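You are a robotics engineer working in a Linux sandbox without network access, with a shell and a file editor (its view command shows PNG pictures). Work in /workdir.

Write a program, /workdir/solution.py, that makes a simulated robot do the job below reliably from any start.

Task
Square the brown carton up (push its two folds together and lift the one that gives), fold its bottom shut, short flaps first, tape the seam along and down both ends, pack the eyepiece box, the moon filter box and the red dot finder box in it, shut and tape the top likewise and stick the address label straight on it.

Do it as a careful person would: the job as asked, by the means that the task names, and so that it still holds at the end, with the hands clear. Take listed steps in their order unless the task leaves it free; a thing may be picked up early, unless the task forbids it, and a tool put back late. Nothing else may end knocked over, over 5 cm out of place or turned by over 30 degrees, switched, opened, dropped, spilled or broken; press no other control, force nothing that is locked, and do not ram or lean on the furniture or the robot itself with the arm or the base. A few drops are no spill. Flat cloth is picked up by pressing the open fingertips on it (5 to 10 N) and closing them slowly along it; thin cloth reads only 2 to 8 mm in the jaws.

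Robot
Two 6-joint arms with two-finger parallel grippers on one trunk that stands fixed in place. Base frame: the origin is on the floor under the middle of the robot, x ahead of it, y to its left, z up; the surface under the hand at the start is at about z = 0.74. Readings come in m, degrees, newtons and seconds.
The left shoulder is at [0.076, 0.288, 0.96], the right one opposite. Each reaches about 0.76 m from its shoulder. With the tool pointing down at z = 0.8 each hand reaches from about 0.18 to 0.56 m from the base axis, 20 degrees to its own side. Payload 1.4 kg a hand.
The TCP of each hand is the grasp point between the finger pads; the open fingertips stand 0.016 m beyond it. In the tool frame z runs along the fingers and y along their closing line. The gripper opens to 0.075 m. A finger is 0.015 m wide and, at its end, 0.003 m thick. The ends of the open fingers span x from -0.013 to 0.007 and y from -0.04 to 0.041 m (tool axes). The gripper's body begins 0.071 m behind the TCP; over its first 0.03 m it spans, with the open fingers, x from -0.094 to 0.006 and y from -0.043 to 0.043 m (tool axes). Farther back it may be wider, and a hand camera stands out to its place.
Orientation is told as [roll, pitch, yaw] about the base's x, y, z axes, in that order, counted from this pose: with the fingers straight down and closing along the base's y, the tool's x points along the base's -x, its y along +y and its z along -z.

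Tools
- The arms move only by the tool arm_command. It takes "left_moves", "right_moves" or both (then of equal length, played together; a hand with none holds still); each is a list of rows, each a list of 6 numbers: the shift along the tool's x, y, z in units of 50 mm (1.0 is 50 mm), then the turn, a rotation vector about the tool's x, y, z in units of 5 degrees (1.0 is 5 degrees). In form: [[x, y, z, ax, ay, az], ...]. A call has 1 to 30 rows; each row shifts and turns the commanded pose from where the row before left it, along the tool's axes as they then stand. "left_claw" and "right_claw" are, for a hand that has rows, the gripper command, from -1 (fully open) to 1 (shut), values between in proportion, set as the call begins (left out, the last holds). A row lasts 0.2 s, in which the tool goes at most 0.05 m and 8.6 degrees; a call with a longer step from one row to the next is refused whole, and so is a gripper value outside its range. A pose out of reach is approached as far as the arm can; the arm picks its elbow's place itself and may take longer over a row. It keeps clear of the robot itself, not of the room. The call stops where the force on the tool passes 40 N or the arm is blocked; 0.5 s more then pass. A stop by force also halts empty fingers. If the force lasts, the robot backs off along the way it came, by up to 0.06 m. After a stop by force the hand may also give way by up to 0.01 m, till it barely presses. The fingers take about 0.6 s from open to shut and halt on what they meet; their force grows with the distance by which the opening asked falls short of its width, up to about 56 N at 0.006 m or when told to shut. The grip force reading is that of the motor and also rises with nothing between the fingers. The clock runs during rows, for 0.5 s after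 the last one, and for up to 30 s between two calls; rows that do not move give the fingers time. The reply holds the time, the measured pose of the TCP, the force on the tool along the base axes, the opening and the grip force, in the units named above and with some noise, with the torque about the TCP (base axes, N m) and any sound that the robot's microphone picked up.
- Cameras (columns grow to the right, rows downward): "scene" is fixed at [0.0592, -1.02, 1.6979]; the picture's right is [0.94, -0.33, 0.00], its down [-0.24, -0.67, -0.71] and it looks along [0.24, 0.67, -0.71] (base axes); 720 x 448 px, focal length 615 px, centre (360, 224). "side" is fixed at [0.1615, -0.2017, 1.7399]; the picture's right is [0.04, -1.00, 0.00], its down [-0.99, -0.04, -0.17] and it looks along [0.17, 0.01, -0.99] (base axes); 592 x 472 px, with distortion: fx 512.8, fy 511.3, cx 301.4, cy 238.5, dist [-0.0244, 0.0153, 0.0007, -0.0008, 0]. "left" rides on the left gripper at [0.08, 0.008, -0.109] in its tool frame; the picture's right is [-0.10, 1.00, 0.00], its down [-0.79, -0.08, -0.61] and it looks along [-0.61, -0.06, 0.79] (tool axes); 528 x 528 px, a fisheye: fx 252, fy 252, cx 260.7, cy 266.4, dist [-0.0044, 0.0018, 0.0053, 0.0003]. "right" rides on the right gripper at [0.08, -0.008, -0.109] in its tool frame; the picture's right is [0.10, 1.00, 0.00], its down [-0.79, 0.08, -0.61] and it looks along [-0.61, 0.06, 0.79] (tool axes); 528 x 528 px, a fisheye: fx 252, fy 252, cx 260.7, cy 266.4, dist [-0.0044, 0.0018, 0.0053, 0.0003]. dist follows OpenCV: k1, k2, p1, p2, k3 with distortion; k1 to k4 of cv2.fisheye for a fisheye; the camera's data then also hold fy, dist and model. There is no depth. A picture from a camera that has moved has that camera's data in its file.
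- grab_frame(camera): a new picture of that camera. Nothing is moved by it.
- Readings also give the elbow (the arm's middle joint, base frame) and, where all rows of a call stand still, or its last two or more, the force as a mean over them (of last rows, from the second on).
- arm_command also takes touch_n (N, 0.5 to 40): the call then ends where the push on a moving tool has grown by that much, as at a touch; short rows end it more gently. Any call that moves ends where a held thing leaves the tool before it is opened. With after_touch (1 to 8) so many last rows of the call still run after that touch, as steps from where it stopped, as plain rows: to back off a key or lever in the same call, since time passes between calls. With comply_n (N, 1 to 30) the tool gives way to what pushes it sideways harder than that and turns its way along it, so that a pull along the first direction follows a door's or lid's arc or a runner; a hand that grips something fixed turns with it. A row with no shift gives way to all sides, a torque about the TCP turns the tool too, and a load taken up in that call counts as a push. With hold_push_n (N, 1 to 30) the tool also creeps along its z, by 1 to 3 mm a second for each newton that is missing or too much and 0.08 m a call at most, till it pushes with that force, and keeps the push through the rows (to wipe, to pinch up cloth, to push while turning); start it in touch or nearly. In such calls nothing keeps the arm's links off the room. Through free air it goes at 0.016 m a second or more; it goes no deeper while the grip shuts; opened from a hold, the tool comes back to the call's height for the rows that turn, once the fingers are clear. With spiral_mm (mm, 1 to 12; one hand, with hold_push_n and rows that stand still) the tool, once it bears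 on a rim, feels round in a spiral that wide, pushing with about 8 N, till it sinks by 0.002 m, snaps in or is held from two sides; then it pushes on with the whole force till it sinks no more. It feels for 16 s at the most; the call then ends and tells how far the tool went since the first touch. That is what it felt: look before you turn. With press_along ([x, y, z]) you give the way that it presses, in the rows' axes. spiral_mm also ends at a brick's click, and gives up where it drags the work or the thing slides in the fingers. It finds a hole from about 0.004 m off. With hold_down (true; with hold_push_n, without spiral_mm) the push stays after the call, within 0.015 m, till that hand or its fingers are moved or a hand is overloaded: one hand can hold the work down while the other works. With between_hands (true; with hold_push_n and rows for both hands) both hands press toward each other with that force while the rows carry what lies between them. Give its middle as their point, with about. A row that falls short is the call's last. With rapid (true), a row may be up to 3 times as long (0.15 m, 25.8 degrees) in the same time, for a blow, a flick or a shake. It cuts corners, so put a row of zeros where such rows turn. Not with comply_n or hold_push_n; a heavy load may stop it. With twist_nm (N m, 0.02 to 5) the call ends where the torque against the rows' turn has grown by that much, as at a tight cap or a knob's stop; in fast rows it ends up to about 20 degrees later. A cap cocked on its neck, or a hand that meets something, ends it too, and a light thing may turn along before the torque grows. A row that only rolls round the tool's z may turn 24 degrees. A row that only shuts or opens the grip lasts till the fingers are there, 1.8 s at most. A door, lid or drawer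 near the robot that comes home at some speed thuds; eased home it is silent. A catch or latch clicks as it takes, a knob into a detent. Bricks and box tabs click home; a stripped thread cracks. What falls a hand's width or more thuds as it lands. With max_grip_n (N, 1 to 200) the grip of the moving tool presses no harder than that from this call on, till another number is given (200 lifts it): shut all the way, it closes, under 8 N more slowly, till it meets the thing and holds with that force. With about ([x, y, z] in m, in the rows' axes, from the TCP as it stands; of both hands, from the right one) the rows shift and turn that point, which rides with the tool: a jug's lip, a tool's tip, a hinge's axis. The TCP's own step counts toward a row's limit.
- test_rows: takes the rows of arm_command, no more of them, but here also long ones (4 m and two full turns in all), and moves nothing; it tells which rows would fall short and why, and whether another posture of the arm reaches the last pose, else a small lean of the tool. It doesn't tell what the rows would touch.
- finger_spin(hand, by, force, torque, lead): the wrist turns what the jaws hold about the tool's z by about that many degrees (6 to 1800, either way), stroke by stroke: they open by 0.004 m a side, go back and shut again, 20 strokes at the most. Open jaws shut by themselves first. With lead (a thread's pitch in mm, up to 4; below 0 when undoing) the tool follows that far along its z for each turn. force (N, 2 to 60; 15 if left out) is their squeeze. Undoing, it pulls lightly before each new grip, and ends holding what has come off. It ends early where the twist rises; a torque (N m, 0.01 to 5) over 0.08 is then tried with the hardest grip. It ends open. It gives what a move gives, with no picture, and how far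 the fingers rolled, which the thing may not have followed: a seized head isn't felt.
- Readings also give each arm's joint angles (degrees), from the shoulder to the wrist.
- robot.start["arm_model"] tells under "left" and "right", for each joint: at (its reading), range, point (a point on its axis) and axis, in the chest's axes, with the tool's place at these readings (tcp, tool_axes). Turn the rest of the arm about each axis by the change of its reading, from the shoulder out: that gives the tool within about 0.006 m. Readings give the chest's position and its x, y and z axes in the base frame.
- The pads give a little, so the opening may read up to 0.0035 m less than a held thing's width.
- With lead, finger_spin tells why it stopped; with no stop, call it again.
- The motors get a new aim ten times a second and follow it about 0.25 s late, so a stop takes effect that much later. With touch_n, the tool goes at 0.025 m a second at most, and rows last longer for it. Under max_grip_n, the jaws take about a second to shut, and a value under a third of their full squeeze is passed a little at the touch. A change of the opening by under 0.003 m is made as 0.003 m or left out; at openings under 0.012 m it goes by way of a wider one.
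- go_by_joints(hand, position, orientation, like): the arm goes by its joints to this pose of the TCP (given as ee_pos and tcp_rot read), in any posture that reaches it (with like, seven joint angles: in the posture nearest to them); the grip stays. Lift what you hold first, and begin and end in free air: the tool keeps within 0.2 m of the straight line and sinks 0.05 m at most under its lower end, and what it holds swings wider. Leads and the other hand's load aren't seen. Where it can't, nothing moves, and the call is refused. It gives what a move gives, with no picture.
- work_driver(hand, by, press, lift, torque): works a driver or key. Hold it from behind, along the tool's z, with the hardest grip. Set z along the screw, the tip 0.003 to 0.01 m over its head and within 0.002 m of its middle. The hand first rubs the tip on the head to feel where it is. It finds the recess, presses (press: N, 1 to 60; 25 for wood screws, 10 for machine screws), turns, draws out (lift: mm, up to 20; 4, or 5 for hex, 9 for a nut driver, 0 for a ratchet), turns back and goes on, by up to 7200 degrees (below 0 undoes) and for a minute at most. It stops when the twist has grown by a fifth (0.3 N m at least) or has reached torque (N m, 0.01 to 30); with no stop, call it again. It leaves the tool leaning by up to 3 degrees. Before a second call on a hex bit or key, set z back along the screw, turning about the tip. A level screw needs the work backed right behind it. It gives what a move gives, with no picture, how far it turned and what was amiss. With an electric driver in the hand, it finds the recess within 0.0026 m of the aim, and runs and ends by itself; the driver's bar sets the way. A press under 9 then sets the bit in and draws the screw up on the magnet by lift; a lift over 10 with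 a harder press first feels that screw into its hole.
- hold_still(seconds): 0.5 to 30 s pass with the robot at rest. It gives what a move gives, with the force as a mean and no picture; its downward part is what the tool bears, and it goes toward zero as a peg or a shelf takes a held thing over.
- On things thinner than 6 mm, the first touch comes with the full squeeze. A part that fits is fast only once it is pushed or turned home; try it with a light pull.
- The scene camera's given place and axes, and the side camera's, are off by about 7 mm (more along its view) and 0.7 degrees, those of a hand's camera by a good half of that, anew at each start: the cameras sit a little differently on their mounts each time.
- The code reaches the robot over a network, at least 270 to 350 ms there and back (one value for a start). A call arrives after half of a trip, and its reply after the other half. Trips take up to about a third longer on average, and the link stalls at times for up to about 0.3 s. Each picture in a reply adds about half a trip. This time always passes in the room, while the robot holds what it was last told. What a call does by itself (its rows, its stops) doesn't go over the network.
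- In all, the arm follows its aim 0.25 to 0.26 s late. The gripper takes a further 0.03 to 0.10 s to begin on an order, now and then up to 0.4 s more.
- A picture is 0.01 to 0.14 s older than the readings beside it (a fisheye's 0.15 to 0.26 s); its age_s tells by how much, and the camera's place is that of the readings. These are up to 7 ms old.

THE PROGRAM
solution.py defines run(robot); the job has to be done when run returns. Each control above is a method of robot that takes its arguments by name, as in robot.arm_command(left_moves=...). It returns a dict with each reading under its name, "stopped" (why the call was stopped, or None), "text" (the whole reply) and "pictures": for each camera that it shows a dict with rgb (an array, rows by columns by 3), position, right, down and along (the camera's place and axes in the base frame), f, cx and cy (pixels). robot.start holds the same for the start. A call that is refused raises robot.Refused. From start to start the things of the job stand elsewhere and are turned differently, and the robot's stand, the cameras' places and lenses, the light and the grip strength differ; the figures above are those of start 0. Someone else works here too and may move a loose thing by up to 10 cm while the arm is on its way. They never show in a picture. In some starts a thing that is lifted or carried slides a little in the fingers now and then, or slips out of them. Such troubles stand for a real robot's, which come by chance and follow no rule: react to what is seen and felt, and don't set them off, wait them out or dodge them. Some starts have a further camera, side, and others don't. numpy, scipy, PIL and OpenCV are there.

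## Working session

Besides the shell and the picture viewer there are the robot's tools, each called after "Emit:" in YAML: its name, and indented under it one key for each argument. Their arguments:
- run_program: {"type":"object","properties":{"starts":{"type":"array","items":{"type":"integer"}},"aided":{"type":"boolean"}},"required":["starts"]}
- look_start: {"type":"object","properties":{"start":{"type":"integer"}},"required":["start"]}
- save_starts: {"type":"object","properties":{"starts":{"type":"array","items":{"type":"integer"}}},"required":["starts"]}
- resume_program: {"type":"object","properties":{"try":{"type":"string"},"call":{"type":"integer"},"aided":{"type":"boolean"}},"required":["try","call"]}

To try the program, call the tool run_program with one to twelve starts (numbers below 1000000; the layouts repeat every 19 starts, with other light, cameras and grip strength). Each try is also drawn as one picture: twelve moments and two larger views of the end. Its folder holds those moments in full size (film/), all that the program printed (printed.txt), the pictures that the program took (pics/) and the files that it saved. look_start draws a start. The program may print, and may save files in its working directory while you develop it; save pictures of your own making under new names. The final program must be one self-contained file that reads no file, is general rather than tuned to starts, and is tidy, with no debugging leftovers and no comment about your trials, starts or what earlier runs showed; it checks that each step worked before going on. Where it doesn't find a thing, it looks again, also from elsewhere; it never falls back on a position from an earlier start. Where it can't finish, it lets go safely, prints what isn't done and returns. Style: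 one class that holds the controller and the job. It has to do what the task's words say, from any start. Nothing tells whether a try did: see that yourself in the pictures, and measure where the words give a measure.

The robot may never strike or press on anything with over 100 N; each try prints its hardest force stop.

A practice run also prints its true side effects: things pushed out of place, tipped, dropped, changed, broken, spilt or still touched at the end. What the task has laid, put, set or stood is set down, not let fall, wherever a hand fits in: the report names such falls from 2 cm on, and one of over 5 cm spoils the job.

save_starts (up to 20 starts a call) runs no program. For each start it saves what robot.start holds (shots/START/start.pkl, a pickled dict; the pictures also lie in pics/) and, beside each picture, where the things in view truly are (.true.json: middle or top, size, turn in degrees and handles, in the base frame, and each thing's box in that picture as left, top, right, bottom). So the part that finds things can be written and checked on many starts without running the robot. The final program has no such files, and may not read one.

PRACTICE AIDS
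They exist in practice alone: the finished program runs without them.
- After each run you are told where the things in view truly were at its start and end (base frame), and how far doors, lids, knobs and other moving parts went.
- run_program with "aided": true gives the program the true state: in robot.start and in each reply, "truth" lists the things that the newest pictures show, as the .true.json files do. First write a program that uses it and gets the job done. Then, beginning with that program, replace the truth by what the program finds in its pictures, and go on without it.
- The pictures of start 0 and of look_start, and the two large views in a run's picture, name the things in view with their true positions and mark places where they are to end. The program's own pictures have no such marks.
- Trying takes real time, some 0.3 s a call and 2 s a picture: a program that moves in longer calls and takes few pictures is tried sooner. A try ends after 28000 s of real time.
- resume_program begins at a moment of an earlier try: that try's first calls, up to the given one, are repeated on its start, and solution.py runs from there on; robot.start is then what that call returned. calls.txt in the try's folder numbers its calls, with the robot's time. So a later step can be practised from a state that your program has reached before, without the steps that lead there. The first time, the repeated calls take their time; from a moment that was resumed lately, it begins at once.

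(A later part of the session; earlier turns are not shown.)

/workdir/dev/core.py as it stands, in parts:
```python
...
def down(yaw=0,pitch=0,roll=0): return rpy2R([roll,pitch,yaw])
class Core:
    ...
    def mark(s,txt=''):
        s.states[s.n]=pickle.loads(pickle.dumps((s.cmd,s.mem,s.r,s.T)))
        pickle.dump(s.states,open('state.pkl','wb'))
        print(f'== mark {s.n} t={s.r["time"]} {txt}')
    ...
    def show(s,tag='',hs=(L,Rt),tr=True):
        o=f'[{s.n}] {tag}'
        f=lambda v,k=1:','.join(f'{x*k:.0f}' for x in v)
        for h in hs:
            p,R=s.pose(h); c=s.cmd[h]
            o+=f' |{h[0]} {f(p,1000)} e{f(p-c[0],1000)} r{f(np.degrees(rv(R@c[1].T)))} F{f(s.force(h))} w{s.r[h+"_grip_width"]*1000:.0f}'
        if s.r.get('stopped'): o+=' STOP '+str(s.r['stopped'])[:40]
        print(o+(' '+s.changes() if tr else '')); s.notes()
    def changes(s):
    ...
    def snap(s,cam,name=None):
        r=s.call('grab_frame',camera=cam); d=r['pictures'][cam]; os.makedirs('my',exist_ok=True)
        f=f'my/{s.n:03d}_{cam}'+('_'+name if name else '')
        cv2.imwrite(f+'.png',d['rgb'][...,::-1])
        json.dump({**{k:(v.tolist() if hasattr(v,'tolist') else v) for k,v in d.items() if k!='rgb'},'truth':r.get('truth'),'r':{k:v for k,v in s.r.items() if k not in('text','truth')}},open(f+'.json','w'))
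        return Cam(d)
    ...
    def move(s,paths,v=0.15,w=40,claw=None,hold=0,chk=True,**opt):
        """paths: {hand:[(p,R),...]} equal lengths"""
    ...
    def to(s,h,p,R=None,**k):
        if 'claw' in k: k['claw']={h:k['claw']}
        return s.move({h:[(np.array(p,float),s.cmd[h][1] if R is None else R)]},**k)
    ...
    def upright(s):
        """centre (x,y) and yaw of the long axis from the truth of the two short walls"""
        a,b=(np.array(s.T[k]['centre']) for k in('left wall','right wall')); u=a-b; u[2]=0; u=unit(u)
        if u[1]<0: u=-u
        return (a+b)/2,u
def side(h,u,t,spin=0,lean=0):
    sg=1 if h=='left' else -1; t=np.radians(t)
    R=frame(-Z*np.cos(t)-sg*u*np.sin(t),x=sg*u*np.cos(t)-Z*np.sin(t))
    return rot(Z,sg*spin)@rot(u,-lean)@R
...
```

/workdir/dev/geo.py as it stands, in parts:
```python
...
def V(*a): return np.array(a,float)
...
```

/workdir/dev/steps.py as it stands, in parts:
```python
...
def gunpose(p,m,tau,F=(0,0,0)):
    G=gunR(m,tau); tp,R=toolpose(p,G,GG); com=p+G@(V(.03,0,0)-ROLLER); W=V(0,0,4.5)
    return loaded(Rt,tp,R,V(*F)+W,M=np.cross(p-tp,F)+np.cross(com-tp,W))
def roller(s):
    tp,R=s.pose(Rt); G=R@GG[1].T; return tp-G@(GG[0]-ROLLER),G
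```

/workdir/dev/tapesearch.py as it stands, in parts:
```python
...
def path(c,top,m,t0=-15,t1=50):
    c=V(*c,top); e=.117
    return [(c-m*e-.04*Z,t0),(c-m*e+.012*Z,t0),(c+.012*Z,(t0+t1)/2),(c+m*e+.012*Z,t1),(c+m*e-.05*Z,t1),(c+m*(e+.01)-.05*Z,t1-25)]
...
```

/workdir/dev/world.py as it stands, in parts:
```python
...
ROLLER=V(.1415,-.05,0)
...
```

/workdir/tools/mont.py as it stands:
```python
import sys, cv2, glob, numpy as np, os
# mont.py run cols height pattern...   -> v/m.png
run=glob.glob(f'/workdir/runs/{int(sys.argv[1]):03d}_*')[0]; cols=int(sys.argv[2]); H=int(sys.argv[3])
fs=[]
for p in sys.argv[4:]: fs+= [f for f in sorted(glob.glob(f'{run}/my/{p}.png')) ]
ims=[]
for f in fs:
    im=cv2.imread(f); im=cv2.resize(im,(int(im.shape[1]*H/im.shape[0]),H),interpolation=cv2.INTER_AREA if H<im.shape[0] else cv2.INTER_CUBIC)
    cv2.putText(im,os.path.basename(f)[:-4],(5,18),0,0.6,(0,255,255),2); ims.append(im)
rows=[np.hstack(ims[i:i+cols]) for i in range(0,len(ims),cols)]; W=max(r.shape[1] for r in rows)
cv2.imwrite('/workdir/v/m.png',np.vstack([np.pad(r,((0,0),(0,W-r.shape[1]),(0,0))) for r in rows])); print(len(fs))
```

```bash
cd /workdir; cat solution.py; echo ------; cat dev/core.py; echo ------; cat dev/steps.py
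```

```text
import sys; sys.path.insert(0,'/workdir/dev')
from steps import *
import world
def run(robot):
    s=Core(robot); s.changes(); world.ROLLER[:]=(.1455,-.0355,0)
    c,u=s.upright(); c[2]=0; n=np.cross(u,Z); s.show('start')
    def go(a,z,tau,F=(0,0,0),tag='',**k):
        s.move({Rt:[gunpose(c+a*u+z*Z,u,tau,F)]},hold=1,**k); r,G=roller(s); r=r-c
        s.show(f'{tag} roller {V(r@u,r@n,r[2])*1000//1} tau {np.degrees(np.arcsin(-G[:,0]@u)):.0f}',(Rt,))
    s.to(L,V(.33,.26,.88),down(-10,-15),claw=1)
    for a,tau in((.0,15),(.04,35),(.07,44),(.085,44),(.095,44)): go(a,.924,tau,-6*Z,'top',v=.04,w=25)
    s.mark()
    for a,z,F in((.105,.926,-3*Z),(.112,.922,-1.5*Z),(.117,.914,-Z),(.115,.902,-Z),(.110,.89,-Z),(.105,.878,-Z),(.10,.866,-Z)): go(a,z,44,F,'edge',v=.03)
    s.snap(L); go(.15,.87,44,v=.03); go(.17,.96,30); go(.0,.99,0); s.to(L,V(.40,.15,.90),side(L,u,40,20)); s.snap(L); s.snap('scene'); s.mark()
------
import sys, os, pickle, json, time
sys.path.insert(0,'/workdir/dev')
from world import *
np.set_printoptions(precision=3,suppress=True,linewidth=160)
L,Rt='left','right'
DOWN=R0.copy()
def down(yaw=0,pitch=0,roll=0): return rpy2R([roll,pitch,yaw])
class Core:
    def __init__(s,robot):
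        s.robot=robot; s.n=0; s.T={}; s.dry=type(robot).__name__=='Fake'
        s.take(robot.start)
        s.cmd={h:s.pose(h) for h in (L,Rt)} if 'left_ee_pos' in robot.start else {}
        s.mem={}
        f='/workdir/dev/resume.txt'
        if robot.start.get('time',1)>0.01 and os.path.exists(f):
            tr,n=open(f).read().split(); 
            st=pickle.load(open(f'/workdir/runs/{tr}/state.pkl','rb'))[int(n)]
            s.cmd,s.mem,s.r,s.T=st; s.n=int(n); s.take(robot.start)
        s.states={}; s.start_n=s.n
    def take(s,r):
        if 'left_ee_pos' in r: s.r={k:v for k,v in r.items() if k!='pictures'}
        for t in r.get('truth',[]) or []: s.T[t['name'].replace('brown carton ','')]=t
        s.seen=[t['name'].replace('brown carton ','') for t in r.get('truth',[]) or []]
    def call(s,name,**k):
        r=getattr(s.robot,name)(**k); s.n+=1; s.take(r)
        if name!='grab_frame':
            with open('log.pkl','ab') as f: pickle.dump((s.n,name,dict(s.cmd),s.r),f)
        return r
    def mark(s,txt=''):
        s.states[s.n]=pickle.loads(pickle.dumps((s.cmd,s.mem,s.r,s.T)))
        pickle.dump(s.states,open('state.pkl','wb'))
        print(f'== mark {s.n} t={s.r["time"]} {txt}')
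    def pose(s,h): return np.array(s.r[h+'_ee_pos'],float),rpy2R(s.r[h+'_tcp_rot'])
    def force(s,h): return np.array(s.r.get(h+'_mean force',s.r[h+'_force']))
    def show(s,tag='',hs=(L,Rt),tr=True):
        o=f'[{s.n}] {tag}'
        f=lambda v,k=1:','.join(f'{x*k:.0f}' for x in v)
        for h in hs:
            p,R=s.pose(h); c=s.cmd[h]
            o+=f' |{h[0]} {f(p,1000)} e{f(p-c[0],1000)} r{f(np.degrees(rv(R@c[1].T)))} F{f(s.force(h))} w{s.r[h+"_grip_width"]*1000:.0f}'
        if s.r.get('stopped'): o+=' STOP '+str(s.r['stopped'])[:40]
        print(o+(' '+s.changes() if tr else '')); s.notes()
    def changes(s):
        last=s.__dict__.setdefault('_last',{}); o=[]
        for k in s.seen:
            t=s.T[k]
            if k in('inside','back wall') or 'centre' not in t: continue
            v=(round(t['now']),) if 'now' in t else (*[round(x*1000) for x in t['centre']],round(t.get('yaw',0)),t.get('tilt',0))
            n='W' if k.endswith('wall') else (k[0]+k.split()[1][0].upper() if 'now' in t else {'brown carton':'C','red tape gun':'G'}.get(k,k[:5]))
            if n not in last and not s.start_n: last[n]=v
            if n not in last or max(abs(a-b) for a,b in zip(v,last[n]))>1: o.append(n+'='+','.join(map(str,v))); last[n]=v
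        return ' '.join(o)
    def servo(s,tg,n=2,tol=0.0015,**k):
        for _ in range(n):
            e={h:tg[h][0]-s.pose(h)[0] for h in tg}
            if max(np.linalg.norm(x) for x in e.values())<tol: break
            s.move({h:[(s.cmd[h][0]+np.clip(e[h],-.015,.015),s.cmd[h][1])] for h in tg},**k)
    def notes(s):
        for l in s.r['text'].split('\n'):
            if not l.startswith(('time','left_','right_','chest','left joints allow','right joints allow','stops so far')): print('     >',l[:250])
    def snap(s,cam,name=None):
        r=s.call('grab_frame',camera=cam); d=r['pictures'][cam]; os.makedirs('my',exist_ok=True)
        f=f'my/{s.n:03d}_{cam}'+('_'+name if name else '')
        cv2.imwrite(f+'.png',d['rgb'][...,::-1])
        json.dump({**{k:(v.tolist() if hasattr(v,'tolist') else v) for k,v in d.items() if k!='rgb'},'truth':r.get('truth'),'r':{k:v for k,v in s.r.items() if k not in('text','truth')}},open(f+'.json','w'))
        return Cam(d)
    def angles(s):
        print('   truth:',{k.replace(' flap','').replace('bottom','B').replace('top','T'):s.T[k]['now'] for k in s.seen if 'now' in s.T[k]}, [(k,s.T[k]['centre'],s.T[k]['yaw'],s.T[k]['tilt']) for k in s.seen if k in('brown carton','red tape gun')])
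    def move(s,paths,v=0.15,w=40,claw=None,hold=0,chk=True,**opt):
        """paths: {hand:[(p,R),...]} equal lengths"""
        hs=list(paths); cur={h:s.cmd[h] for h in hs}; seq={h:[] for h in hs}
        for i in range(len(paths[hs[0]])):
            n=1
            for h in hs:
                p,R=paths[h][i]; n=max(n,np.ceil(np.linalg.norm(p-cur[h][0])/(v*.2)-1e-6),np.ceil(ang(cur[h][1],R)/(w*.2)-1e-6))
            for h in hs:
                p,R=paths[h][i]; p0,Ra=cur[h]; d=rv(Ra.T@R)
                for k in range(1,int(n)+1): seq[h].append((p0+(p-p0)*k/n,Ra@Rot.from_rotvec(d*k/n).as_matrix()))
                cur[h]=(np.array(p,float),R)
        for h in hs: seq[h]+= [seq[h][-1]]*hold
        N=len(seq[hs[0]])
        for h in hs:
            m=[margin(h,*x) for x in seq[h]]
            if min(m)<0: i=int(np.argmin(m)); raise RuntimeError(f'unreachable {h} row {i}/{N} {seq[h][i][0]} {R2rpy(seq[h][i][1])} q={ik(h,*seq[h][i])}')
            obs={**truth_obs(s.T),**s.mem.get('obs',{})}
            for k_ in s.mem.get('ignore',()): obs.pop(k_,None)
            wd=s.r[h+'_grip_width'] if not claw or h not in claw else (1-claw[h])*0.0375
            if chk:
                o={}
                for x in seq[h][::-2]:
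                    for k_,v_ in clear(h,*x,wd,obs).items(): o[k_]=min(o.get(k_,9),v_-(0.015 if k_.endswith(('plate','baseL','baseR')) else 0))
                if min(o.values())<0.004: print(f'   !! {s.n} {h} {worst(o)}')
        if chk:
            wds={h:s.r[h+'_grip_width'] for h in (L,Rt)}
            d=min(between(*[hand(h,*(seq[h][i] if h in hs else s.cmd[h]),wds[h]) for h in (L,Rt)]) for i in range(N-1,-1,-3))
            if d<0.01: print(f'   !! {s.n} arms {d*1000:.0f}')
        for a in range(0,N,30):
            k=dict(opt)
            for h in hs:
                rows=[]; p0,Ra=s.cmd[h]
                for p,R in seq[h][a:a+30]:
                    rows.append([float(x) for x in np.r_[Ra.T@(p-p0)/0.05,np.degrees(rv(Ra.T@R))/5]]); p0,Ra=p,R
                k[h+'_moves']=rows; s.cmd[h]=(p0,Ra)
                if claw and h in claw and a==0: k[h+'_claw']=float(claw[h])
            r=s.call('arm_command',**k)
            if r['stopped']:
                for h in hs: s.cmd[h]=s.pose(h)
                return False
            if 'out of reach' in r['text']:
                s.notes()
                for h in hs: s.cmd[h]=s.pose(h)
                raise RuntimeError('out of reach')
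        return True
    def to(s,h,p,R=None,**k):
        if 'claw' in k: k['claw']={h:k['claw']}
        return s.move({h:[(np.array(p,float),s.cmd[h][1] if R is None else R)]},**k)
    def by(s,h,d,**k): return s.to(h,s.cmd[h][0]+np.array(d),**k)
    def grip(s,h,c,hold=3,**k): return s.move({h:[s.cmd[h]]},claw={h:c},hold=hold,**k)
    def jgo(s,h,p,R):
        r=s.call('go_by_joints',hand=h,position=[float(x) for x in p],orientation=[float(x) for x in R2rpy(R)]); s.cmd[h]=(np.array(p,float),R); return r
    def upright(s):
        """centre (x,y) and yaw of the long axis from the truth of the two short walls"""
        a,b=(np.array(s.T[k]['centre']) for k in('left wall','right wall')); u=a-b; u[2]=0; u=unit(u)
        if u[1]<0: u=-u
        return (a+b)/2,u
def side(h,u,t,spin=0,lean=0):
    sg=1 if h=='left' else -1; t=np.radians(t)
    R=frame(-Z*np.cos(t)-sg*u*np.sin(t),x=sg*u*np.cos(t)-Z*np.sin(t))
    return rot(Z,sg*spin)@rot(u,-lean)@R
def other(h): return L if h==Rt else Rt
SG={L:1,Rt:-1}
------
from core import *
def gun_pick(s,c,G,g):
    p,R=c+G@g[0],G@g[1]
    s.to(Rt,p+0.09*Z,R,claw=-0.35,w=42); s.to(Rt,p+0.012*Z,v=0.1); s.servo({Rt:(p,R)},n=2,v=0.04); s.grip(Rt,1,hold=3,max_grip_n=200)
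def get_gun(s,c,G):
    s.mem['ignore']=('handle','roll','nose','roller')
    g=grasp(0,0,-.085)
    s.to(Rt,V(.38,-.40,.98),down(0,-10)); gun_pick(s,c,G,g)
    s.by(Rt,0.05*Z,v=0.06,hold=2)
    piv=c+G@V(.036,.01,0); G1=rot(Z,50); c=piv+G1@G.T@(c-piv); G=G1
    s.to(Rt,c+G@g[0]+0.05*Z,G@g[1]); s.to(Rt,c+G@g[0]+0.003*Z,v=0.04); s.grip(Rt,-0.35); s.by(Rt,0.09*Z); s.show('staged',(Rt,))
    if not s.dry: t=s.T['red tape gun']; c=V(*t['centre']); G=rot(Z,t['yaw'])
    g=grasp(10,1); s.to(Rt,s.cmd[Rt][0]+0.02*Z,down(-40)); gun_pick(s,c,G,g)
    s.by(Rt,0.12*Z,v=0.06,hold=2)
GG=grasp(10,1)
def gunpose(p,m,tau,F=(0,0,0)):
    G=gunR(m,tau); tp,R=toolpose(p,G,GG); com=p+G@(V(.03,0,0)-ROLLER); W=V(0,0,4.5)
    return loaded(Rt,tp,R,V(*F)+W,M=np.cross(p-tp,F)+np.cross(com-tp,W))
def roller(s):
    tp,R=s.pose(Rt); G=R@GG[1].T; return tp-G@(GG[0]-ROLLER),G
```

```bash
cd /workdir; cat dev/geo.py; echo ------; cat dev/world.py; echo ------; cat dev/dry.py
```

```text
import numpy as np, cv2
from scipy.spatial.transform import Rotation as Rot
R0=np.diag([-1.,1.,-1.])
def V(*a): return np.array(a,float)
def unit(v): v=np.asarray(v,float); return v/np.linalg.norm(v)
def rot(axis,deg): return Rot.from_rotvec(unit(axis)*np.radians(deg)).as_matrix()
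X,Y,Z=np.eye(3)
def rpy2R(r): return Rot.from_euler('xyz',r,degrees=True).as_matrix()@R0
def R2rpy(R): return Rot.from_matrix(R@R0).as_euler('xyz',degrees=True)
def frame(z,y=None,x=None):
    z=unit(z)
    if y is not None:
        y=unit(y-np.dot(y,z)*z); x=np.cross(y,z)
    else:
        x=unit(x-np.dot(x,z)*z); y=np.cross(z,x)
    return np.column_stack([x,y,z])
def rv(R): return Rot.from_matrix(R).as_rotvec()
def ang(Ra,Rb): return np.degrees(np.linalg.norm(rv(Ra.T@Rb)))
LIM=np.array([[-148,173],[-88,118],[2,175],[-88,88],[2,178],[-118,118]],float)
def ik(side,p,R,detail=False):
    """analytic joints (deg) or None"""
    s=1 if side=='left' else -1
    w=p-0.1663*R[:,2]-0.0440*R[:,0]
    d=w-V(0.06,0.3*s,0.96)
    az=np.arctan2(d[1],d[0]); er=V(np.cos(az),np.sin(az),0); et=V(-np.sin(az),np.cos(az),0)
    z=R[:,2]
    pitch=np.arctan2(z@er,z[2])%(2*np.pi)
    if pitch>np.radians(300): pitch-=2*np.pi
    u=er*np.sin(pitch)+Z*np.cos(pitch)
    side_=np.arcsin(np.clip(z@et,-1,1))
    j4=V(d@er-0.02-0.074*np.sin(pitch), d[2]-0.074*np.cos(pitch))
    a,b=0.264,0.2522; D=np.linalg.norm(j4)
    c=(D*D-a*a-b*b)/(2*a*b)
    if abs(c)>1: return None
    e=np.arccos(c)
    q2=np.arctan2(j4[0],j4[1])-np.arctan2(b*np.sin(e),a+b*np.cos(e))
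    q3=e+np.radians(13.75); q4=pitch-q2-q3
    x0=-np.cross(et,u)*-1   # tool x at zero roll
    y0=np.cross(z,x0)
    roll=np.arctan2(R[:,0]@y0,R[:,0]@x0)
    q=np.degrees([-s*az,q2,q3,q4,np.pi/2+s*side_,-s*roll])
    if detail:
        sh=V(0.06,0.3*s,0.96)+0.02*er
        return q,dict(sh=sh,el=sh+a*(er*np.sin(q2)+Z*np.cos(q2)),j4=w-0.074*u,w=w)
    return q
def margin(side,p,R):
    q=ik(side,p,R)
    if q is None: return -99
    return float(np.min(np.minimum(q-LIM[:,0],LIM[:,1]-q)))
def fk(model,q7):
    p=np.array(model['tcp']);R=np.array(model['tool_axes']).T
    u,_,vt=np.linalg.svd(R);R=u@vt
    for i in range(6,-1,-1):
        a=np.array(model['axis'][i])
        if not a.any(): continue
        M=rot(a,q7[i]-model['at'][i]);c=np.array(model['point'][i]);p=c+M@(p-c);R=M@R
    return p+V(0,0,0.96),R
class Cam:
    def __init__(s,d):
        s.pos=np.array(d['position'],float)
        R=np.column_stack([d['right'],d['down'],d['along']]).astype(float)
        u,_,vt=np.linalg.svd(R); s.R=u@vt
        s.fx=d['f']; s.fy=d.get('fy',d['f']); s.cx=d['cx']; s.cy=d['cy']
        s.model=d.get('model','pin'); s.dist=np.array(d.get('dist',[0]*5),float); s.rgb=d.get('rgb')
    def proj(s,P):
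        c=(np.asarray(P,float)-s.pos)@s.R; k=s.dist
        if s.model=='fisheye':
            r=np.hypot(c[...,0],c[...,1])+1e-12; t=np.arctan2(r,c[...,2]); t2=t*t
            m=t*(1+t2*(k[0]+t2*(k[1]+t2*(k[2]+t2*k[3]))))/r; x=c[...,0]*m; y=c[...,1]*m
        else:
            zz=np.maximum(c[...,2],1e-3); a=c[...,0]/zz; b=c[...,1]/zz; r2=np.minimum(a*a+b*b,2)
            m=1+r2*(k[0]+r2*(k[1]+r2*k[4]))
            x=a*m+2*k[2]*a*b+k[3]*(r2+2*a*a); y=b*m+k[2]*(r2+2*b*b)+2*k[3]*a*b
        return np.stack([x*s.fx+s.cx,y*s.fy+s.cy],-1)
    def ray(s,uv):
        uv=np.asarray(uv,float); x=(uv[...,0]-s.cx)/s.fx; y=(uv[...,1]-s.cy)/s.fy; k=s.dist
        if s.model=='fisheye':
            td=np.hypot(x,y)+1e-12; t=td.copy()
            for _ in range(8):
                t2=t*t; t=td/(1+t2*(k[0]+t2*(k[1]+t2*(k[2]+t2*k[3]))))
            c=np.stack([x/td*np.sin(t),y/td*np.sin(t),np.cos(t)],-1)
        else:
            a,b=x.copy(),y.copy()
            for _ in range(6):
                r2=a*a+b*b; m=1+r2*(k[0]+r2*(k[1]+r2*k[4]))
                a,b=(x-2*k[2]*a*b-k[3]*(r2+2*a*a))/m,(y-k[2]*(r2+2*b*b)-2*k[3]*a*b)/m
            c=np.stack([a,b,np.ones_like(a)],-1); c/=np.linalg.norm(c,axis=-1,keepdims=True)
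        return c@s.R.T
    def hit(s,uv,z):
        d=s.ray(uv); return s.pos+d*((z-s.pos[2])/d[...,2])[...,None]
    def ortho(s,z,x0,x1,y0,y1,res):
        xs=np.arange(x1,x0,-res); ys=np.arange(y1,y0,-res)
        P=np.stack([*np.meshgrid(xs,ys,indexing='ij'),np.full((len(xs),len(ys)),z)],-1)
        uv=s.proj(P).astype(np.float32)
        return cv2.remap(s.rgb,uv[...,0],uv[...,1],cv2.INTER_CUBIC)
def loadcam(path):
    import json
    d=json.load(open(path.replace('.png','.json'))); d['rgb']=cv2.imread(path)[...,::-1].copy(); return Cam(d)
def fkq(side,q,jac=False):
    """analytic FK from six joint angles (deg); jac: 6x6 per radian"""
    s=1 if side=='left' else -1
    q=np.radians(q); az=-s*q[0]; er=V(np.cos(az),np.sin(az),0); et=V(-np.sin(az),np.cos(az),0)
    dirn=lambda a: er*np.sin(a)+Z*np.cos(a)
    b=V(0.06,0.3*s,0.96); sh=b+0.02*er; el=sh+0.264*dirn(q[1]); j4=el+0.2522*dirn(q[1]+q[2]-np.radians(13.75))
    u=dirn(q[1]+q[2]+q[3]); w=j4+0.074*u; sd=s*(q[4]-np.pi/2); z=u*np.cos(sd)+et*np.sin(sd)
    x0=np.cross(et,u); y0=np.cross(z,x0); r=-s*q[5]; x=x0*np.cos(r)+y0*np.sin(r)
    R=np.column_stack([x,np.cross(z,x),z]); p=w+0.1663*z+0.044*x
    if not jac: return p,R
    ax=[-s*Z,et,et,et,s*np.cross(u,et),-s*z]; pt=[b,sh,el,j4,w,w]
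    return p,R,np.array([np.r_[np.cross(a,p-c),a] for a,c in zip(ax,pt)]).T
def readlog(run):
    import pickle,glob
    f=open(glob.glob(f'/workdir/runs/{run:03d}_*')[0]+'/log.pkl','rb'); o=[]
    while True:
        try: o.append(pickle.load(f))
        except EOFError: return o
KP=V(80,80,80,10,10,10)
def loaded(h,p,R,F,at=None,M=None):
    """pose to command so that the tool stands at (p,R) while it pushes with F at the point at"""
    q=ik(h,p,R)
    if q is None: raise RuntimeError(f'no ik {h} {p} {R2rpy(R)}')
    J=fkq(h,q,True)[2]; F=np.asarray(F,float); m=np.zeros(3) if at is None else np.cross(at-p,F)
    if M is not None: m=m+M
    return fkq(h,q+np.degrees(J.T@np.r_[F,m]/KP))
------
from geo import *
def _line(a,b,r0,r1,n): return np.c_[np.linspace(a,b,n),np.linspace(r0,r1,n)]
def _finger():
    o=[]
    for t in np.linspace(0,1,9):
        z=0.0145-t*0.0725; th=0.003+0.023*t; x0=-0.010-0.083*t**1.25; r=th/2
        for x in np.linspace(0.007-r,x0+min(r,0.006),max(2,int(np.ceil((0.007-x0)/max(0.008,r))))): o.append([x,r,z,r if x>-0.05 else min(r,0.009)])
    return np.array(o)
FING=_finger()
BODY=np.vstack([[[x,y,-0.074,0.014] for x in np.linspace(-0.008,-0.081,5) for y in np.linspace(-0.034,0.034,5)],_line(V(-.044,0,-.1),V(-.044,0,-.17),.03,.03,5)])
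CAMB=np.vstack([_line(V(-.01,0,-.121),V(.07,0,-.12),.008,.008,7),[[.088,0,-.117,.019]]])
def hand(h,p,R,w,arm=True):
    """dict of sphere arrays"""
    f=np.vstack([FING+[0,w/2,0,0],FING*[1,-1,1,1]-[0,w/2,0,0]]); c=CAMB+[0,0.008 if h=='left' else -0.008,0,0]
    T=lambda S:np.c_[p+S[:,:3]@R.T,S[:,3]]
    o={'fing':T(f),'body':T(BODY),'cam':T(c)}
    if arm:
        r=ik(h,p,R,True)
        if r is None: return o
        q,d=r; u=unit(d['w']-d['j4']); er=unit((d['sh']-V(0.06,0.3 if h=='left' else -0.3,0.96))); et=np.cross(Z,er); out=np.cross(u,et)
        fa=unit(d['j4']-d['el']); up=np.cross(fa,et); k=d['el']+0.06*rot(et,13.75)@up
        o['wrist']=np.vstack([_line(d['w']+0.045*out,d['w']+0.072*out,.034,.034,3),_line(d['j4'],d['w']+0.05*out-0.02*u,.036,.034,4)])
        o['fore']=np.vstack([_line(k,d['j4'],.042,.034,10),_line(d['el'],k,.045,.045,2)])
        o['upper']=_line(d['sh'],d['el'],.045,.045,9)
    return o
def box(c,half,R=np.eye(3)): return ('b',np.array(c,float),np.array(half,float),R)
def cyl(c,r,hh,R=np.eye(3)): return ('c',np.array(c,float),V(r,hh),R)
def sd(S,ob):
    kind,c,half,R=ob; l=(S[:,:3]-c)@R
    d=(np.abs(l) if kind=='b' else np.c_[np.hypot(l[:,0],l[:,1]),np.abs(l[:,2])])-half
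    return np.linalg.norm(np.maximum(d,0),axis=1)+np.minimum(d.max(1),0)-S[:,3]
def gun_parts(c,R):
    return {'roll':cyl(c+R@V(.036,.010,0),.052,.027,R),'handle':box(c+R@V(-.088,-.018,0),[.065,.011,.016],R),'roller':cyl(c+R@V(.1415,-.05,0),.012,.027,R),'nose':box(c+R@V(.108,-.028,0),[.03,.016,.027],R@rot(Z,-50))}
def gun_spheres(c,R):
    S=[[.036+.03*np.cos(a),.01+.03*np.sin(a),z,.022] for a in np.arange(0,6.28,.52) for z in(-.008,.008)]+[[x,-.018,0,.016] for x in np.arange(-.14,-.02,.02)]+[[.1415,-.05,z,.012] for z in(-.015,0,.015)]
    S=np.array(S); return np.c_[c+S[:,:3]@R.T,S[:,3]]
ROBOT={'plate':box([.03,0,.8175],[.13,.42,.0275]),'pole':cyl([0,0,1.2],.03,.36),'baseL':cyl([.06,.3,.9],.05,.09),'baseR':cyl([.06,-.3,.9],.05,.09)}
def card(x,y,yaw=0):
    R=rot(Z,yaw); return box(V(x,y,.74)+R@V(.075,0,.125),[.002,.235,.146],R@rot(Y,31))
def truth_obs(T):
    o={}
    for k in('eyepiece box','moon filter box','red dot finder box','goods board','label feeder'):
        if k in T: o[k[:5]]=box(T[k]['centre'],np.array(T[k]['size'])/2,rot(Z,T[k]['yaw']))
    if 'label feeder' not in T and 'address label' in T:
        t=T['address label']; R=rot(Z,t['yaw']); o['label']=box(V(*t['centre'][:2],.777)+R@V(0,.014,0),[.06,.072,.0375],R)
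    if 'red tape gun' in T and T['red tape gun']['centre'][2]<0.772: o.update(gun_parts(np.array(T['red tape gun']['centre']),rot(Z,T['red tape gun']['yaw'])))
    return o
def clear(h,p,R,w,obs,table=True,robot=True):
    H=hand(h,p,R,w); o={}
    for part,S in H.items():
        if table and part!='fing': o[part+'/table']=(S[:,2]-S[:,3]).min()-0.74
        for n,ob in list(obs.items())+(list(ROBOT.items()) if robot and part not in('upper',) else []):
            if part=='fore' and n.startswith('base'): continue
            o[part+'/'+n]=sd(S,ob).min()
    return o
def worst(o,n=2): return ' '.join(f'{k}:{v*1000:.0f}' for k,v in sorted(o.items(),key=lambda x:x[1])[:n])
def between(A,B):
    A=np.vstack(list(A.values())) if isinstance(A,dict) else A; B=np.vstack(list(B.values())) if isinstance(B,dict) else B
    return (np.linalg.norm(A[:,None,:3]-B[None,:,:3],axis=2)-A[:,None,3]-B[None,:,3]).min()
def nat(h,p,tilt=15,spin=0,side=0):
    d=np.array(p)-V(0.06,0.3 if h=='left' else -0.3,0)
    return rot(Z,np.degrees(np.arctan2(d[1],d[0])))@rot(Y,-tilt)@rot(X,side)@rot(Z,spin)@R0
def tcp(tip,R): return (tip-0.016*R[:,2],R)
def carton(c,E,fl=None):
    """boxes of the squared carton; E columns: ex (length), ew (front->back), eh (bottom->top); fl: angles of (bottom short, bottom long, top short, top long)"""
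    fl=fl or (0,0,0,0); o={'walls':box(c,[.1085,.0785,.05],E)}
    for e,(sh,lg) in ((-1,fl[:2]),(1,fl[2:])):
        for sg in(-1,1):
            for n,ax,dist,half,piv,a in(('S',X,.105,.071,.047,sh),('L',Y,.075,.101,.051,lg)):
                a=a[(sg+1)//2] if isinstance(a,(tuple,list)) else a; a=np.radians(a)
                u=e*Z*np.cos(a)-sg*ax*np.sin(a); nn=sg*ax*np.cos(a)+e*Z*np.sin(a)
                o[f'{"bt"[(e+1)//2]}{n}{sg:+d}']=box(c+E@(sg*dist*ax+e*piv*Z+.0375*u+.0017*nn),[half,.0375,.0017],E@np.column_stack([np.cross(u,nn),u,nn]))
    return o
def generic(xe):
    return {'gun':box([xe+.22,-.47,.77],[.17,.09,.03]),'goods':box([xe+.16,.2,.767],[.12,.2,.027]),'feeder':box([xe+.33,.2,.778],[.08,.15,.038]),'card':card(xe+.385,-.15)}
def support(R,w,n):
    """fingertip point (relative to TCP) that leads along n; mean of the two fingers if they tie"""
    P=np.array([[x,y,.016] for x in(-.013,.007) for y in(-w/2-.003,w/2+.003)])@R.T; d=P@n; k=np.exp((d-d.max())/.0007); return k@P/k.sum()
ROLLER=V(.1415,-.05,0)
def gunR(m,tau):
    c,s=np.cos(np.radians(tau)),np.sin(np.radians(tau)); gx=-Z*c-m*s; gy=-m*c+Z*s; return np.column_stack([gx,gy,np.cross(gx,gy)])
def grasp(beta,rev,gx=-.05,gz=-.005): return V(gx,-.018,gz),rot(Y,-beta)@(rot(Z,180)@R0 if rev else R0)
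def toolpose(p,G,g): return p+G@(g[0]-ROLLER),G@g[1]
------
# dry.py START  |  dry.py RUN CALL (also arms dev/resume.txt)
import sys, os, glob, json, pickle, runpy
sys.path.insert(0,'/workdir/dev')
from geo import *
class Fake:
    class Refused(Exception): pass
    def __init__(s,a):
        if len(a)==1:
            n=int(a[0]); s.start=pickle.load(open(f'/workdir/shots/{n}/start.pkl','rb')); T={}
            for f in glob.glob(f'/workdir/shots/{n}/pics/*.true.json'):
                for t in json.load(open(f))['things']: T[t['name']]=t
            G={4:(.46,-.439,0),5:(.458,-.504,6),2:(.39,-.428,-6),18:(.394,-.478,1)}.get(n)
            if G: T['red tape gun']={'name':'red tape gun','centre':[G[0],G[1],.769],'yaw':G[2],'tilt':0}
            s.start['truth']=list(T.values()); s.pics=s.start['pictures']
        else:
            run=os.path.basename(glob.glob(f'/workdir/runs/{int(a[0]):03d}_*')[0]); open('/workdir/dev/resume.txt','w').write(f'{run} {a[1]}'); print('resume',run,a[1])
            st=pickle.load(open(f'/workdir/runs/{run}/state.pkl','rb'))[int(a[1])]; s.start=dict(st[2]); s.start['pictures']={}
            s.pics=pickle.load(open(f'/workdir/shots/{int(run.split("start")[1].split("_")[0])%19}/start.pkl','rb'))['pictures']
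        s.r=dict(s.start); s.P={h:(np.array(s.r[h+'_ee_pos']),rpy2R(s.r[h+'_tcp_rot'])) for h in('left','right')}
        if len(a)>1: s.P=dict(st[0])
    def rep(s):
        r=dict(s.r); r['pictures']={}; r['stopped']=None; r['text']=''
        for h,(p,R) in s.P.items(): r[h+'_ee_pos']=list(p); r[h+'_tcp_rot']=list(R2rpy(R))
        return r
    def arm_command(s,**k):
        for h in('left','right'):
            rows=k.get(h+'_moves',[]); assert len(rows)<=30
            for row in rows:
                p,R=s.P[h]; row=np.array(row); assert np.linalg.norm(row[:3])<=1.0001 and np.linalg.norm(row[3:])*5<=8.6 or k.get('rapid'),row
                s.P[h]=(p+R@row[:3]*.05,R@Rot.from_rotvec(np.radians(row[3:]*5)).as_matrix())
        s.r['time']+=0.85+0.2*max(len(k.get(h+'_moves',[])) for h in s.P)
        return s.rep()
    def go_by_joints(s,hand,position,orientation,like=None): s.P[hand]=(np.array(position),rpy2R(orientation)); s.r['time']+=3; return s.rep()
    def hold_still(s,seconds): s.r['time']+=seconds; return s.rep()
    def grab_frame(s,camera): r=s.rep(); r['pictures']={camera:s.pics[camera]}; return r
os.makedirs('/tmp/dry',exist_ok=True); os.chdir('/tmp/dry')
import io, contextlib
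f=Fake(sys.argv[1:]); buf=io.StringIO()
try:
    with contextlib.redirect_stdout(buf): runpy.run_path('/workdir/solution.py')['run'](f)
    print('dry ok, t=',round(f.r['time'],1))
except Exception as e:
    import traceback; print(traceback.format_exception(e)[-1][-300:],[l.split("\n")[0][-40:] for l in traceback.format_exception(e)[:-1] if "workdir" in l][1:])

print('\n'.join(l for l in buf.getvalue().split('\n') if '!!' in l or l.startswith('#'))[:2500])
```

```bash
cd /workdir; cat > solution.py <<'EOF'
import sys; sys.path.insert(0,'/workdir/dev')
from steps import *
import world
def run(robot):
    s=Core(robot); s.changes(); world.ROLLER[:]=(.1455,-.0355,0)
    c,u=s.upright(); c[2]=0; n=np.cross(u,Z); s.show('start')
    def go(a,z,tau,F=(0,0,0),tag='',**k):
        s.move({Rt:[gunpose(c+a*u+z*Z,u,tau,F)]},hold=1,**k); r,G=roller(s); r=r-c
        s.show(f'{tag} roller {V(r@u,r@n,r[2])*1000//1} tau {np.degrees(np.arcsin(-G[:,0]@u)):.0f}',(Rt,))
    s.to(L,V(.33,.33,.93),down(0,-10),claw=1)
    T=39
    for a,tau in((.0,15),(.04,30),(.07,T),(.085,T),(.095,T)): go(a,.924,tau,-6*Z,'top',v=.04,w=25)
    s.mark()
    for a,z,F in((.105,.926,-3*Z),(.112,.922,-1.5*Z),(.117,.914,-Z),(.115,.902,-Z),(.110,.89,-Z),(.105,.878,-Z),(.10,.866,-Z)): go(a,z,T,F,'edge',v=.03)
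    s.snap(L); go(.15,.87,T,v=.03); go(.16,.96,20); go(.0,.99,0); s.to(L,V(.42,.15,.90),side(L,u,40,20)); s.snap(L); s.snap('scene'); s.mark()
EOF
python3 dev/dry.py 38 187
```

```text
resume 038_start4 187
RuntimeError: no ik right [0.434 0.143 1.033] [-77.897 -49.937  64.091]
 [' "/workdir/solution.py", line 15, in run', 'le "/workdir/solution.py", line 8, in go', 'rkdir/dev/steps.py", line 18, in gunpose', 'workdir/dev/geo.py", line 121, in loaded']
```

```bash
cd /workdir; sed -i 's/go(.15,.87,T,v=.03); go(.16,.96,20); go(.0,.99,0)/go(.135,.875,T,v=.03); go(.13,.95,25); go(.0,.99,0)/' solution.py; python3 dev/dry.py 38 187
```

```text
resume 038_start4 187
dry ok, t= 419.0
```

Emit:
resume_program:
  try: "038_start4"
  call: 187
  aided: true

```text
start 4: the program ran to its end; ended at 420 s after 20 calls; force stops 0; side effects: parcel gun is still touched; picture: runs/040_start4/film.png
truly, at the start (base frame, m): brown carton middle [0.44, -0.12, 0.742], turned -90.0 degrees; eyepiece box middle [0.439, 0.325, 0.771], turned -99.0 degrees; brown carton inside top [0.395, -0.12, 0.818], turned -90.0 degrees; moon filter box middle [0.428, 0.256, 0.761], turned -99.0 degrees; red dot finder box middle [0.417, 0.187, 0.769], turned -99.0 degrees; address label middle [0.564, 0.16, 0.815], turned -90.0 degrees; brown carton left bottom flap middle [0.355, -0.09, 0.748], turned to 0.0 degrees (shut 90.0, open 0.0); brown carton front bottom flap middle [0.351, -0.12, 0.742], turned to 0.0 degrees (shut 90.0, open 0.0); goods board middle [0.428, 0.256, 0.744], turned -99.0 degrees; brown carton left wall middle [0.44, -0.09, 0.748], turned to 2.0 degrees (shut 90.0, open 0.0); brown carton back bottom flap middle [0.351, -0.27, 0.751],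 turned to 0.0 degrees (shut 90.0, open 0.0); brown carton right bottom flap middle [0.355, -0.3, 0.744], turned to -0.0 degrees (shut 90.0, open 0.0); brown carton back wall middle [0.44, -0.27, 0.751], turned to 178.0 degrees (shut 90.0, open 0.0); brown carton left top flap middle [0.525, -0.09, 0.748], turned to 0.0 degrees (shut 90.0, open 0.0); brown carton front top flap middle [0.529, -0.12, 0.742], turned to 0.0 degrees (shut 90.0, open 0.0); brown carton right wall middle [0.44, -0.3, 0.744], turned to 2.0 degrees (shut 90.0, open 0.0)
truly, at the end (base frame, m): brown carton middle [0.306, -0.102, 0.866], turned -100.0 degrees; eyepiece box middle [0.439, 0.325, 0.771], turned -99.0 degrees; brown carton inside top [0.381, -0.115, 0.911], turned -100.0 degrees; moon filter box middle [0.428, 0.256, 0.761], turned -99.0 degrees; red dot finder box middle [0.417, 0.187, 0.769], turned -99.0 degrees; address label middle [0.564, 0.16, 0.815], turned -90.0 degrees; red tape gun middle [0.375, -0.143, 1.145], turned -91.0 degrees; brown carton left wall middle [0.401, -0.01, 0.866], turned to 90.0 degrees (shut 90.0, open 0.0); goods board middle [0.428, 0.256, 0.744], turned -99.0 degrees; brown carton left top flap middle [0.4, -0.011, 0.782], turned to 1.1 degrees (shut 90.0, open 0.0); brown carton left bottom flap middle [0.394, -0.048, 0.913], turned to 89.9 degrees (shut 90.0, open 0.0); label feeder middle [0.59, 0.16, 0.777], turned -90.0 degrees; brown carton back bottom flap middle [0.42, -0.122, 0.917], turned to 90.2 degrees (shut 90.0, open 0.0); brown carton front bottom flap middle [0.343, -0.108, 0.917], turned to 90.2 degrees (shut 90.0, open 0.0); brown carton right bottom flap middle [0.369, -0.183, 0.913], turned to 89.9 degrees (shut 90.0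, open 0.0); brown carton back wall middle [0.457, -0.129, 0.866], turned to 90.0 degrees (shut 90.0, open 0.0)
truly, parts that move: brown carton left bottom flap turns from 90 (shut) to 0 (open) degrees: 0 at the start, 0 to 90 on the way, 89.9 at the end; brown carton front bottom flap turns from 90 (shut) to 0 (open) degrees: 0 at the start, 0 to 90.2 on the way, 90.2 at the end; brown carton left wall turns from 90 (shut) to 0 (open) degrees: 2 at the start, 2 to 90 on the way, 90 at the end; brown carton back bottom flap turns from 90 (shut) to 0 (open) degrees: 0 at the start, 0 to 90.3 on the way, 90.2 at the end; brown carton right bottom flap turns from 90 (shut) to 0 (open) degrees: -0 at the start, -0 to 90 on the way, 89.9 at the end; brown carton back wall turns from 90 (shut) to 0 (open) degrees: 178 at the start, 90 to 178 on the way, 90 at the end; brown carton left top flap turns from 90 (shut) to 0 (open) degrees: 0 at the start, 0 to 1.1 on the way, 1.1 at the end; brown carton front top flap turns from 90 (shut) to 0 (open) degrees: 0 at the start, 0 to 1.3 on the way, 1.3 at the end
[187] start |l 398,-7,984 e-4,-2,-13 r1,1,0 F0,-0,-3 w67 |r 376,-168,1115 e1,-1,-2 r0,0,-0 F0,-1,-2 w22 
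[189] top roller [  6.   2. 923.] tau 13 |r 396,-78,1118 e2,-0,8 r3,-1,-1 F0,-1,0 w22 G=379,-107,1081,-100,90 goods=428,256,744,-99,0
     > heard: rip
[190] top roller [ 34.   0. 924.] tau 31 |r 411,5,1101 e0,-9,4 r-3,1,-1 F-1,-2,0 w22 G=392,-33,1075,-101,90
     > heard: rip
[191] top roller [ 66.   1. 924.] tau 39 |r 422,61,1087 e0,-10,4 r-4,1,-1 F-1,-2,0 w22 G=402,21,1068,-101,90 label=590,160,777,-90,0
     > heard: rip
[192] top roller [ 79.   1. 925.] tau 40 |r 425,75,1087 e1,-11,4 r-4,1,-1 F-0,-3,0 w22 G=405,35,1067,-101,90
[193] top roller [ 89.   2. 925.] tau 40 |r 427,86,1086 e1,-11,4 r-5,1,-1 F-1,-4,-0 w22 G=408,45,1067,-101,90
     > heard: rip
== mark 193 t=398.1 
[194] edge roller [115.   3. 914.] tau 37 |r 432,103,1082 e6,5,-16 r1,1,1 F-0,2,-3 w22 G=412,65,1058,-101,90
[195] edge roller [119.   2. 917.] tau 37 |r 432,107,1084 e6,8,-17 r2,2,2 F-1,-3,-5 w22 G=412,69,1061,-101,90
[196] edge roller [123.   2. 911.] tau 37 |r 433,111,1078 e7,8,-17 r3,2,2 F-0,1,-4 w22 G=414,73,1055,-101,90
[197] edge roller [119.   1. 887.] tau 39 |r 433,113,1050 e7,11,-33 r1,3,2 F1,3,-4 w22 G=414,74,1028,-101,90
[198] edge roller [114.   1. 875.] tau 39 |r 431,108,1038 e6,11,-33 r1,3,2 F1,4,-4 w22 G=412,69,1016,-101,90
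[199] edge roller [113.   1. 863.] tau 38 |r 431,104,1027 e6,12,-32 r1,2,2 F1,3,-4 w22 G=411,66,1004,-101,90
[200] edge roller [110.   1. 851.] tau 38 |r 430,101,1017 e6,13,-30 r2,2,2 F1,6,-4 w22 C=306,-100,866,-100,90 G=409,63,993,-101,90
[202]  roller [133.   3. 880.] tau 39 |r 435,125,1044 e6,7,-18 r2,2,2 F-0,-0,-5 w22 C=306,-102,866,-100,90 G=416,86,1022,-100,91
[203]  roller [131.   1. 950.] tau 25 |r 425,82,1135 e5,11,-22 r0,2,1 F0,3,-2 w22 G=405,52,1102,-100,91
[204]  roller [  4.   7. 995.] tau -0 |r 391,-127,1191 e5,5,-18 r-3,3,1 F-0,0,-3 w22 G=375,-143,1146,-90,91
     > heard: snap
== mark 207 t=418.8
```

```bash
cd /workdir; ls runs/040_start4/my; python3 tools/mont.py 40 3 520 '*'
```

```text
201_left.json
201_left.png
206_left.json
206_left.png
207_scene.json
207_scene.png
3
```

View /workdir/v/m.png

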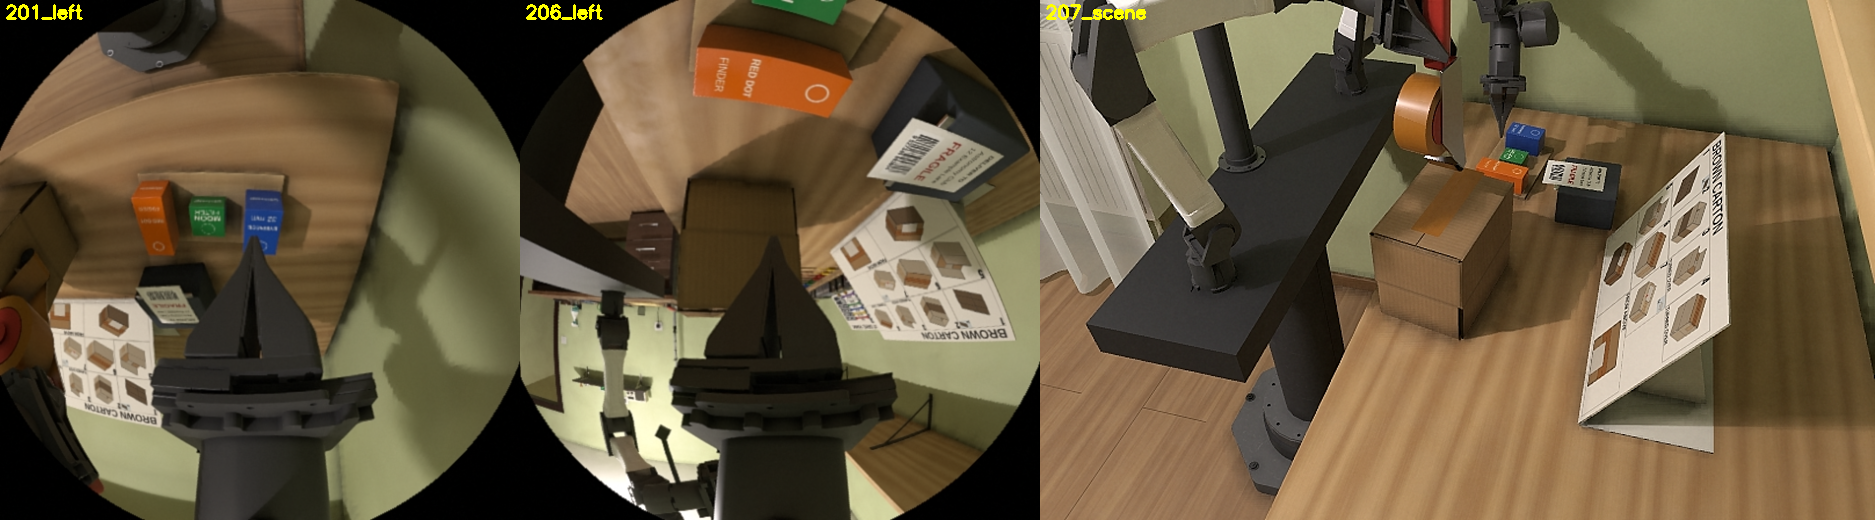

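```bash
cd /workdir; python3 -c "
import cv2,numpy as np
a=cv2.imread('runs/040_start4/my/206_left.png')[160:330,140:310]; a=np.clip(a*2.0,0,255).astype('uint8')
b=cv2.imread('runs/040_start4/my/207_scene.png')[110:300,260:450]
cv2.imwrite('v/m.png',np.hstack([cv2.resize(a,(600,600),interpolation=cv2.INTER_CUBIC),cv2.resize(b,(600,600),interpolation=cv2.INTER_CUBIC)]))"; tail -22 runs/038_start4/printed.txt; cat runs/038_start4/solution.py
```

```text
[179] hold |l 394,-31,934 e22,-37,67 r-12,-8,-2 F-0,0,15 w67 lB=90 fB=89 bB=90 rB=90 bT=0
[180]  roller [-139.    4.  871.] tau -10 |r 354,-299,1061 e-4,1,-33 r-1,7,0 F-0,0,-3 w22 G=342,-310,1010,79,90
[181] press roller [-119.    1.  868.] tau -11 |r 356,-281,1058 e-8,-17,-46 r-6,10,-4 F-1,-4,-4 w22 G=343,-294,1007,81,90
[182] up roller [-120.    1.  901.] tau -10 |r 357,-280,1091 e-6,-11,-48 r-5,9,-2 F-1,-2,-6 w22 G=343,-293,1041,82,90
[183] edge roller [-108.   -2.  926.] tau -6 |r 361,-255,1119 e-3,-0,-33 r-2,6,0 F-0,-0,-5 w22 G=347,-270,1071,97,89
[184] top roller [-77.  -6. 924.] tau -4 |r 367,-219,1118 e-1,-1,-10 r-1,1,-0 F-1,-1,-3 w22 G=353,-235,1071,143,89
[185] top roller [-11.  -7. 924.] tau -9 |r 376,-168,1115 e1,-2,-2 r0,0,-0 F-1,-1,-1 w22 G=362,-181,1067,95,89
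     > heard: rip, rip
[187] rel |l 398,-7,983 e-4,-2,-13 r1,1,0 F-1,-0,-1 w67 
== mark 187 t=382.2 
[191] top roller [ 55.  -6. 924.] tau 1 |r 395,-70,1120 e1,-0,-6 r1,1,-0 F-0,-2,-3 w22 G=380,-90,1076,-111,89 goods=428,256,744,-99,0 label=590,160,777,-90,0
     > heard: rip, rip
[192] top roller [132.  -9. 906.] tau 14 |r 417,49,1100 e2,5,-21 r-0,3,2 F-0,-3,-6 w22 C=305,-105,866,-100,90 G=400,21,1061,-105,88
     > heard: snap, rip
== mark 193 t=395.4 
[194] edge roller [127.  -2. 917.] tau 26 |r 426,81,1101 e4,7,-18 r2,2,2 F-1,-4,-6 w22 G=408,48,1069,-102,89
[195] edge roller [113.  -1. 908.] tau 31 |r 428,84,1084 e5,7,-21 r2,2,2 F-0,-3,-5 w22 G=409,48,1057,-102,89
[197] down roller [114.   0. 878.] tau 32 |r 429,86,1054 e6,9,-26 r1,3,2 F1,3,-3 w22 G=410,50,1027,-102,89
[198] down roller [113.  -1. 853.] tau 32 |r 428,86,1028 e5,9,-27 r1,3,2 F0,2,-4 w22 G=410,49,1001,-102,89
== mark 200 t=404.9 
import sys; sys.path.insert(0,'/workdir/dev')
from steps import *
import world
def run(robot):
    s=Core(robot); s.changes(); world.ROLLER[:]=(.1455,-.0355,0)
    c,u=s.upright(); c[2]=0; n=np.cross(u,Z)
    R=side(L,u,50); q=c+.07*u+.9205*Z; sp=support(R,0,-Z)
    s.to(L,q-sp+.08*Z,R,claw=-.8)
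    s.move({L:[loaded(L,q-sp+z*Z,R,-F*Z,q+z*Z) for z,F in((.04,4),(.015,10),(0,15))]},v=.06,hold=1); s.show('hold',(L,))
    def go(a,z,tau,F=(0,0,0),tag='',**k):
        s.move({Rt:[gunpose(c+a*u+z*Z,u,tau,F)]},hold=2,**k); r,G=roller(s); r=r-c
        s.show(f'{tag} roller {V(r@u,r@n,r[2])*1000//1} tau {np.degrees(np.arcsin(-G[:,0]@u)):.0f}',(Rt,))
    go(-.14,.865,-10,v=.06)
    go(-.1205,.865,-10,3*u,'press',v=.03)
    go(-.1205,.905,-10,2*u,'up',v=.03)
    go(-.117,.929,-5,1*u-1*Z,'edge',v=.03); go(-.09,.9325,-3,2*u-5*Z,'top',v=.03); go(-.02,.9325,-8,2*u-6*Z,'top',v=.04); s.snap('scene')
    s.move({L:[(q-sp+.01*Z,R),(q-sp+.06*Z+.03*u,R)]},v=.08); s.show('rel',(L,)); s.mark()
    s.to(L,V(.40,.25,1.0),side(L,u,50,20)); s.to(L,V(.36,.30,.93),down(-45,-20)); s.snap('scene')
    go(.03,.9325,5,2*u-6*Z,'top',v=.04); go(.09,.9325,20,2*u-6*Z,'top',v=.04); s.snap('scene'); s.mark()
    go(.115,.93,28,-3*Z,'edge',v=.03); go(.1205,.915,30,-2*Z-u,'edge',v=.03); s.snap(L)
    go(.1205,.89,30,-2*Z-u,'down',v=.03); go(.1205,.865,30,-2*Z-u,'down',v=.03); s.snap(L); s.snap('scene'); s.mark()
```

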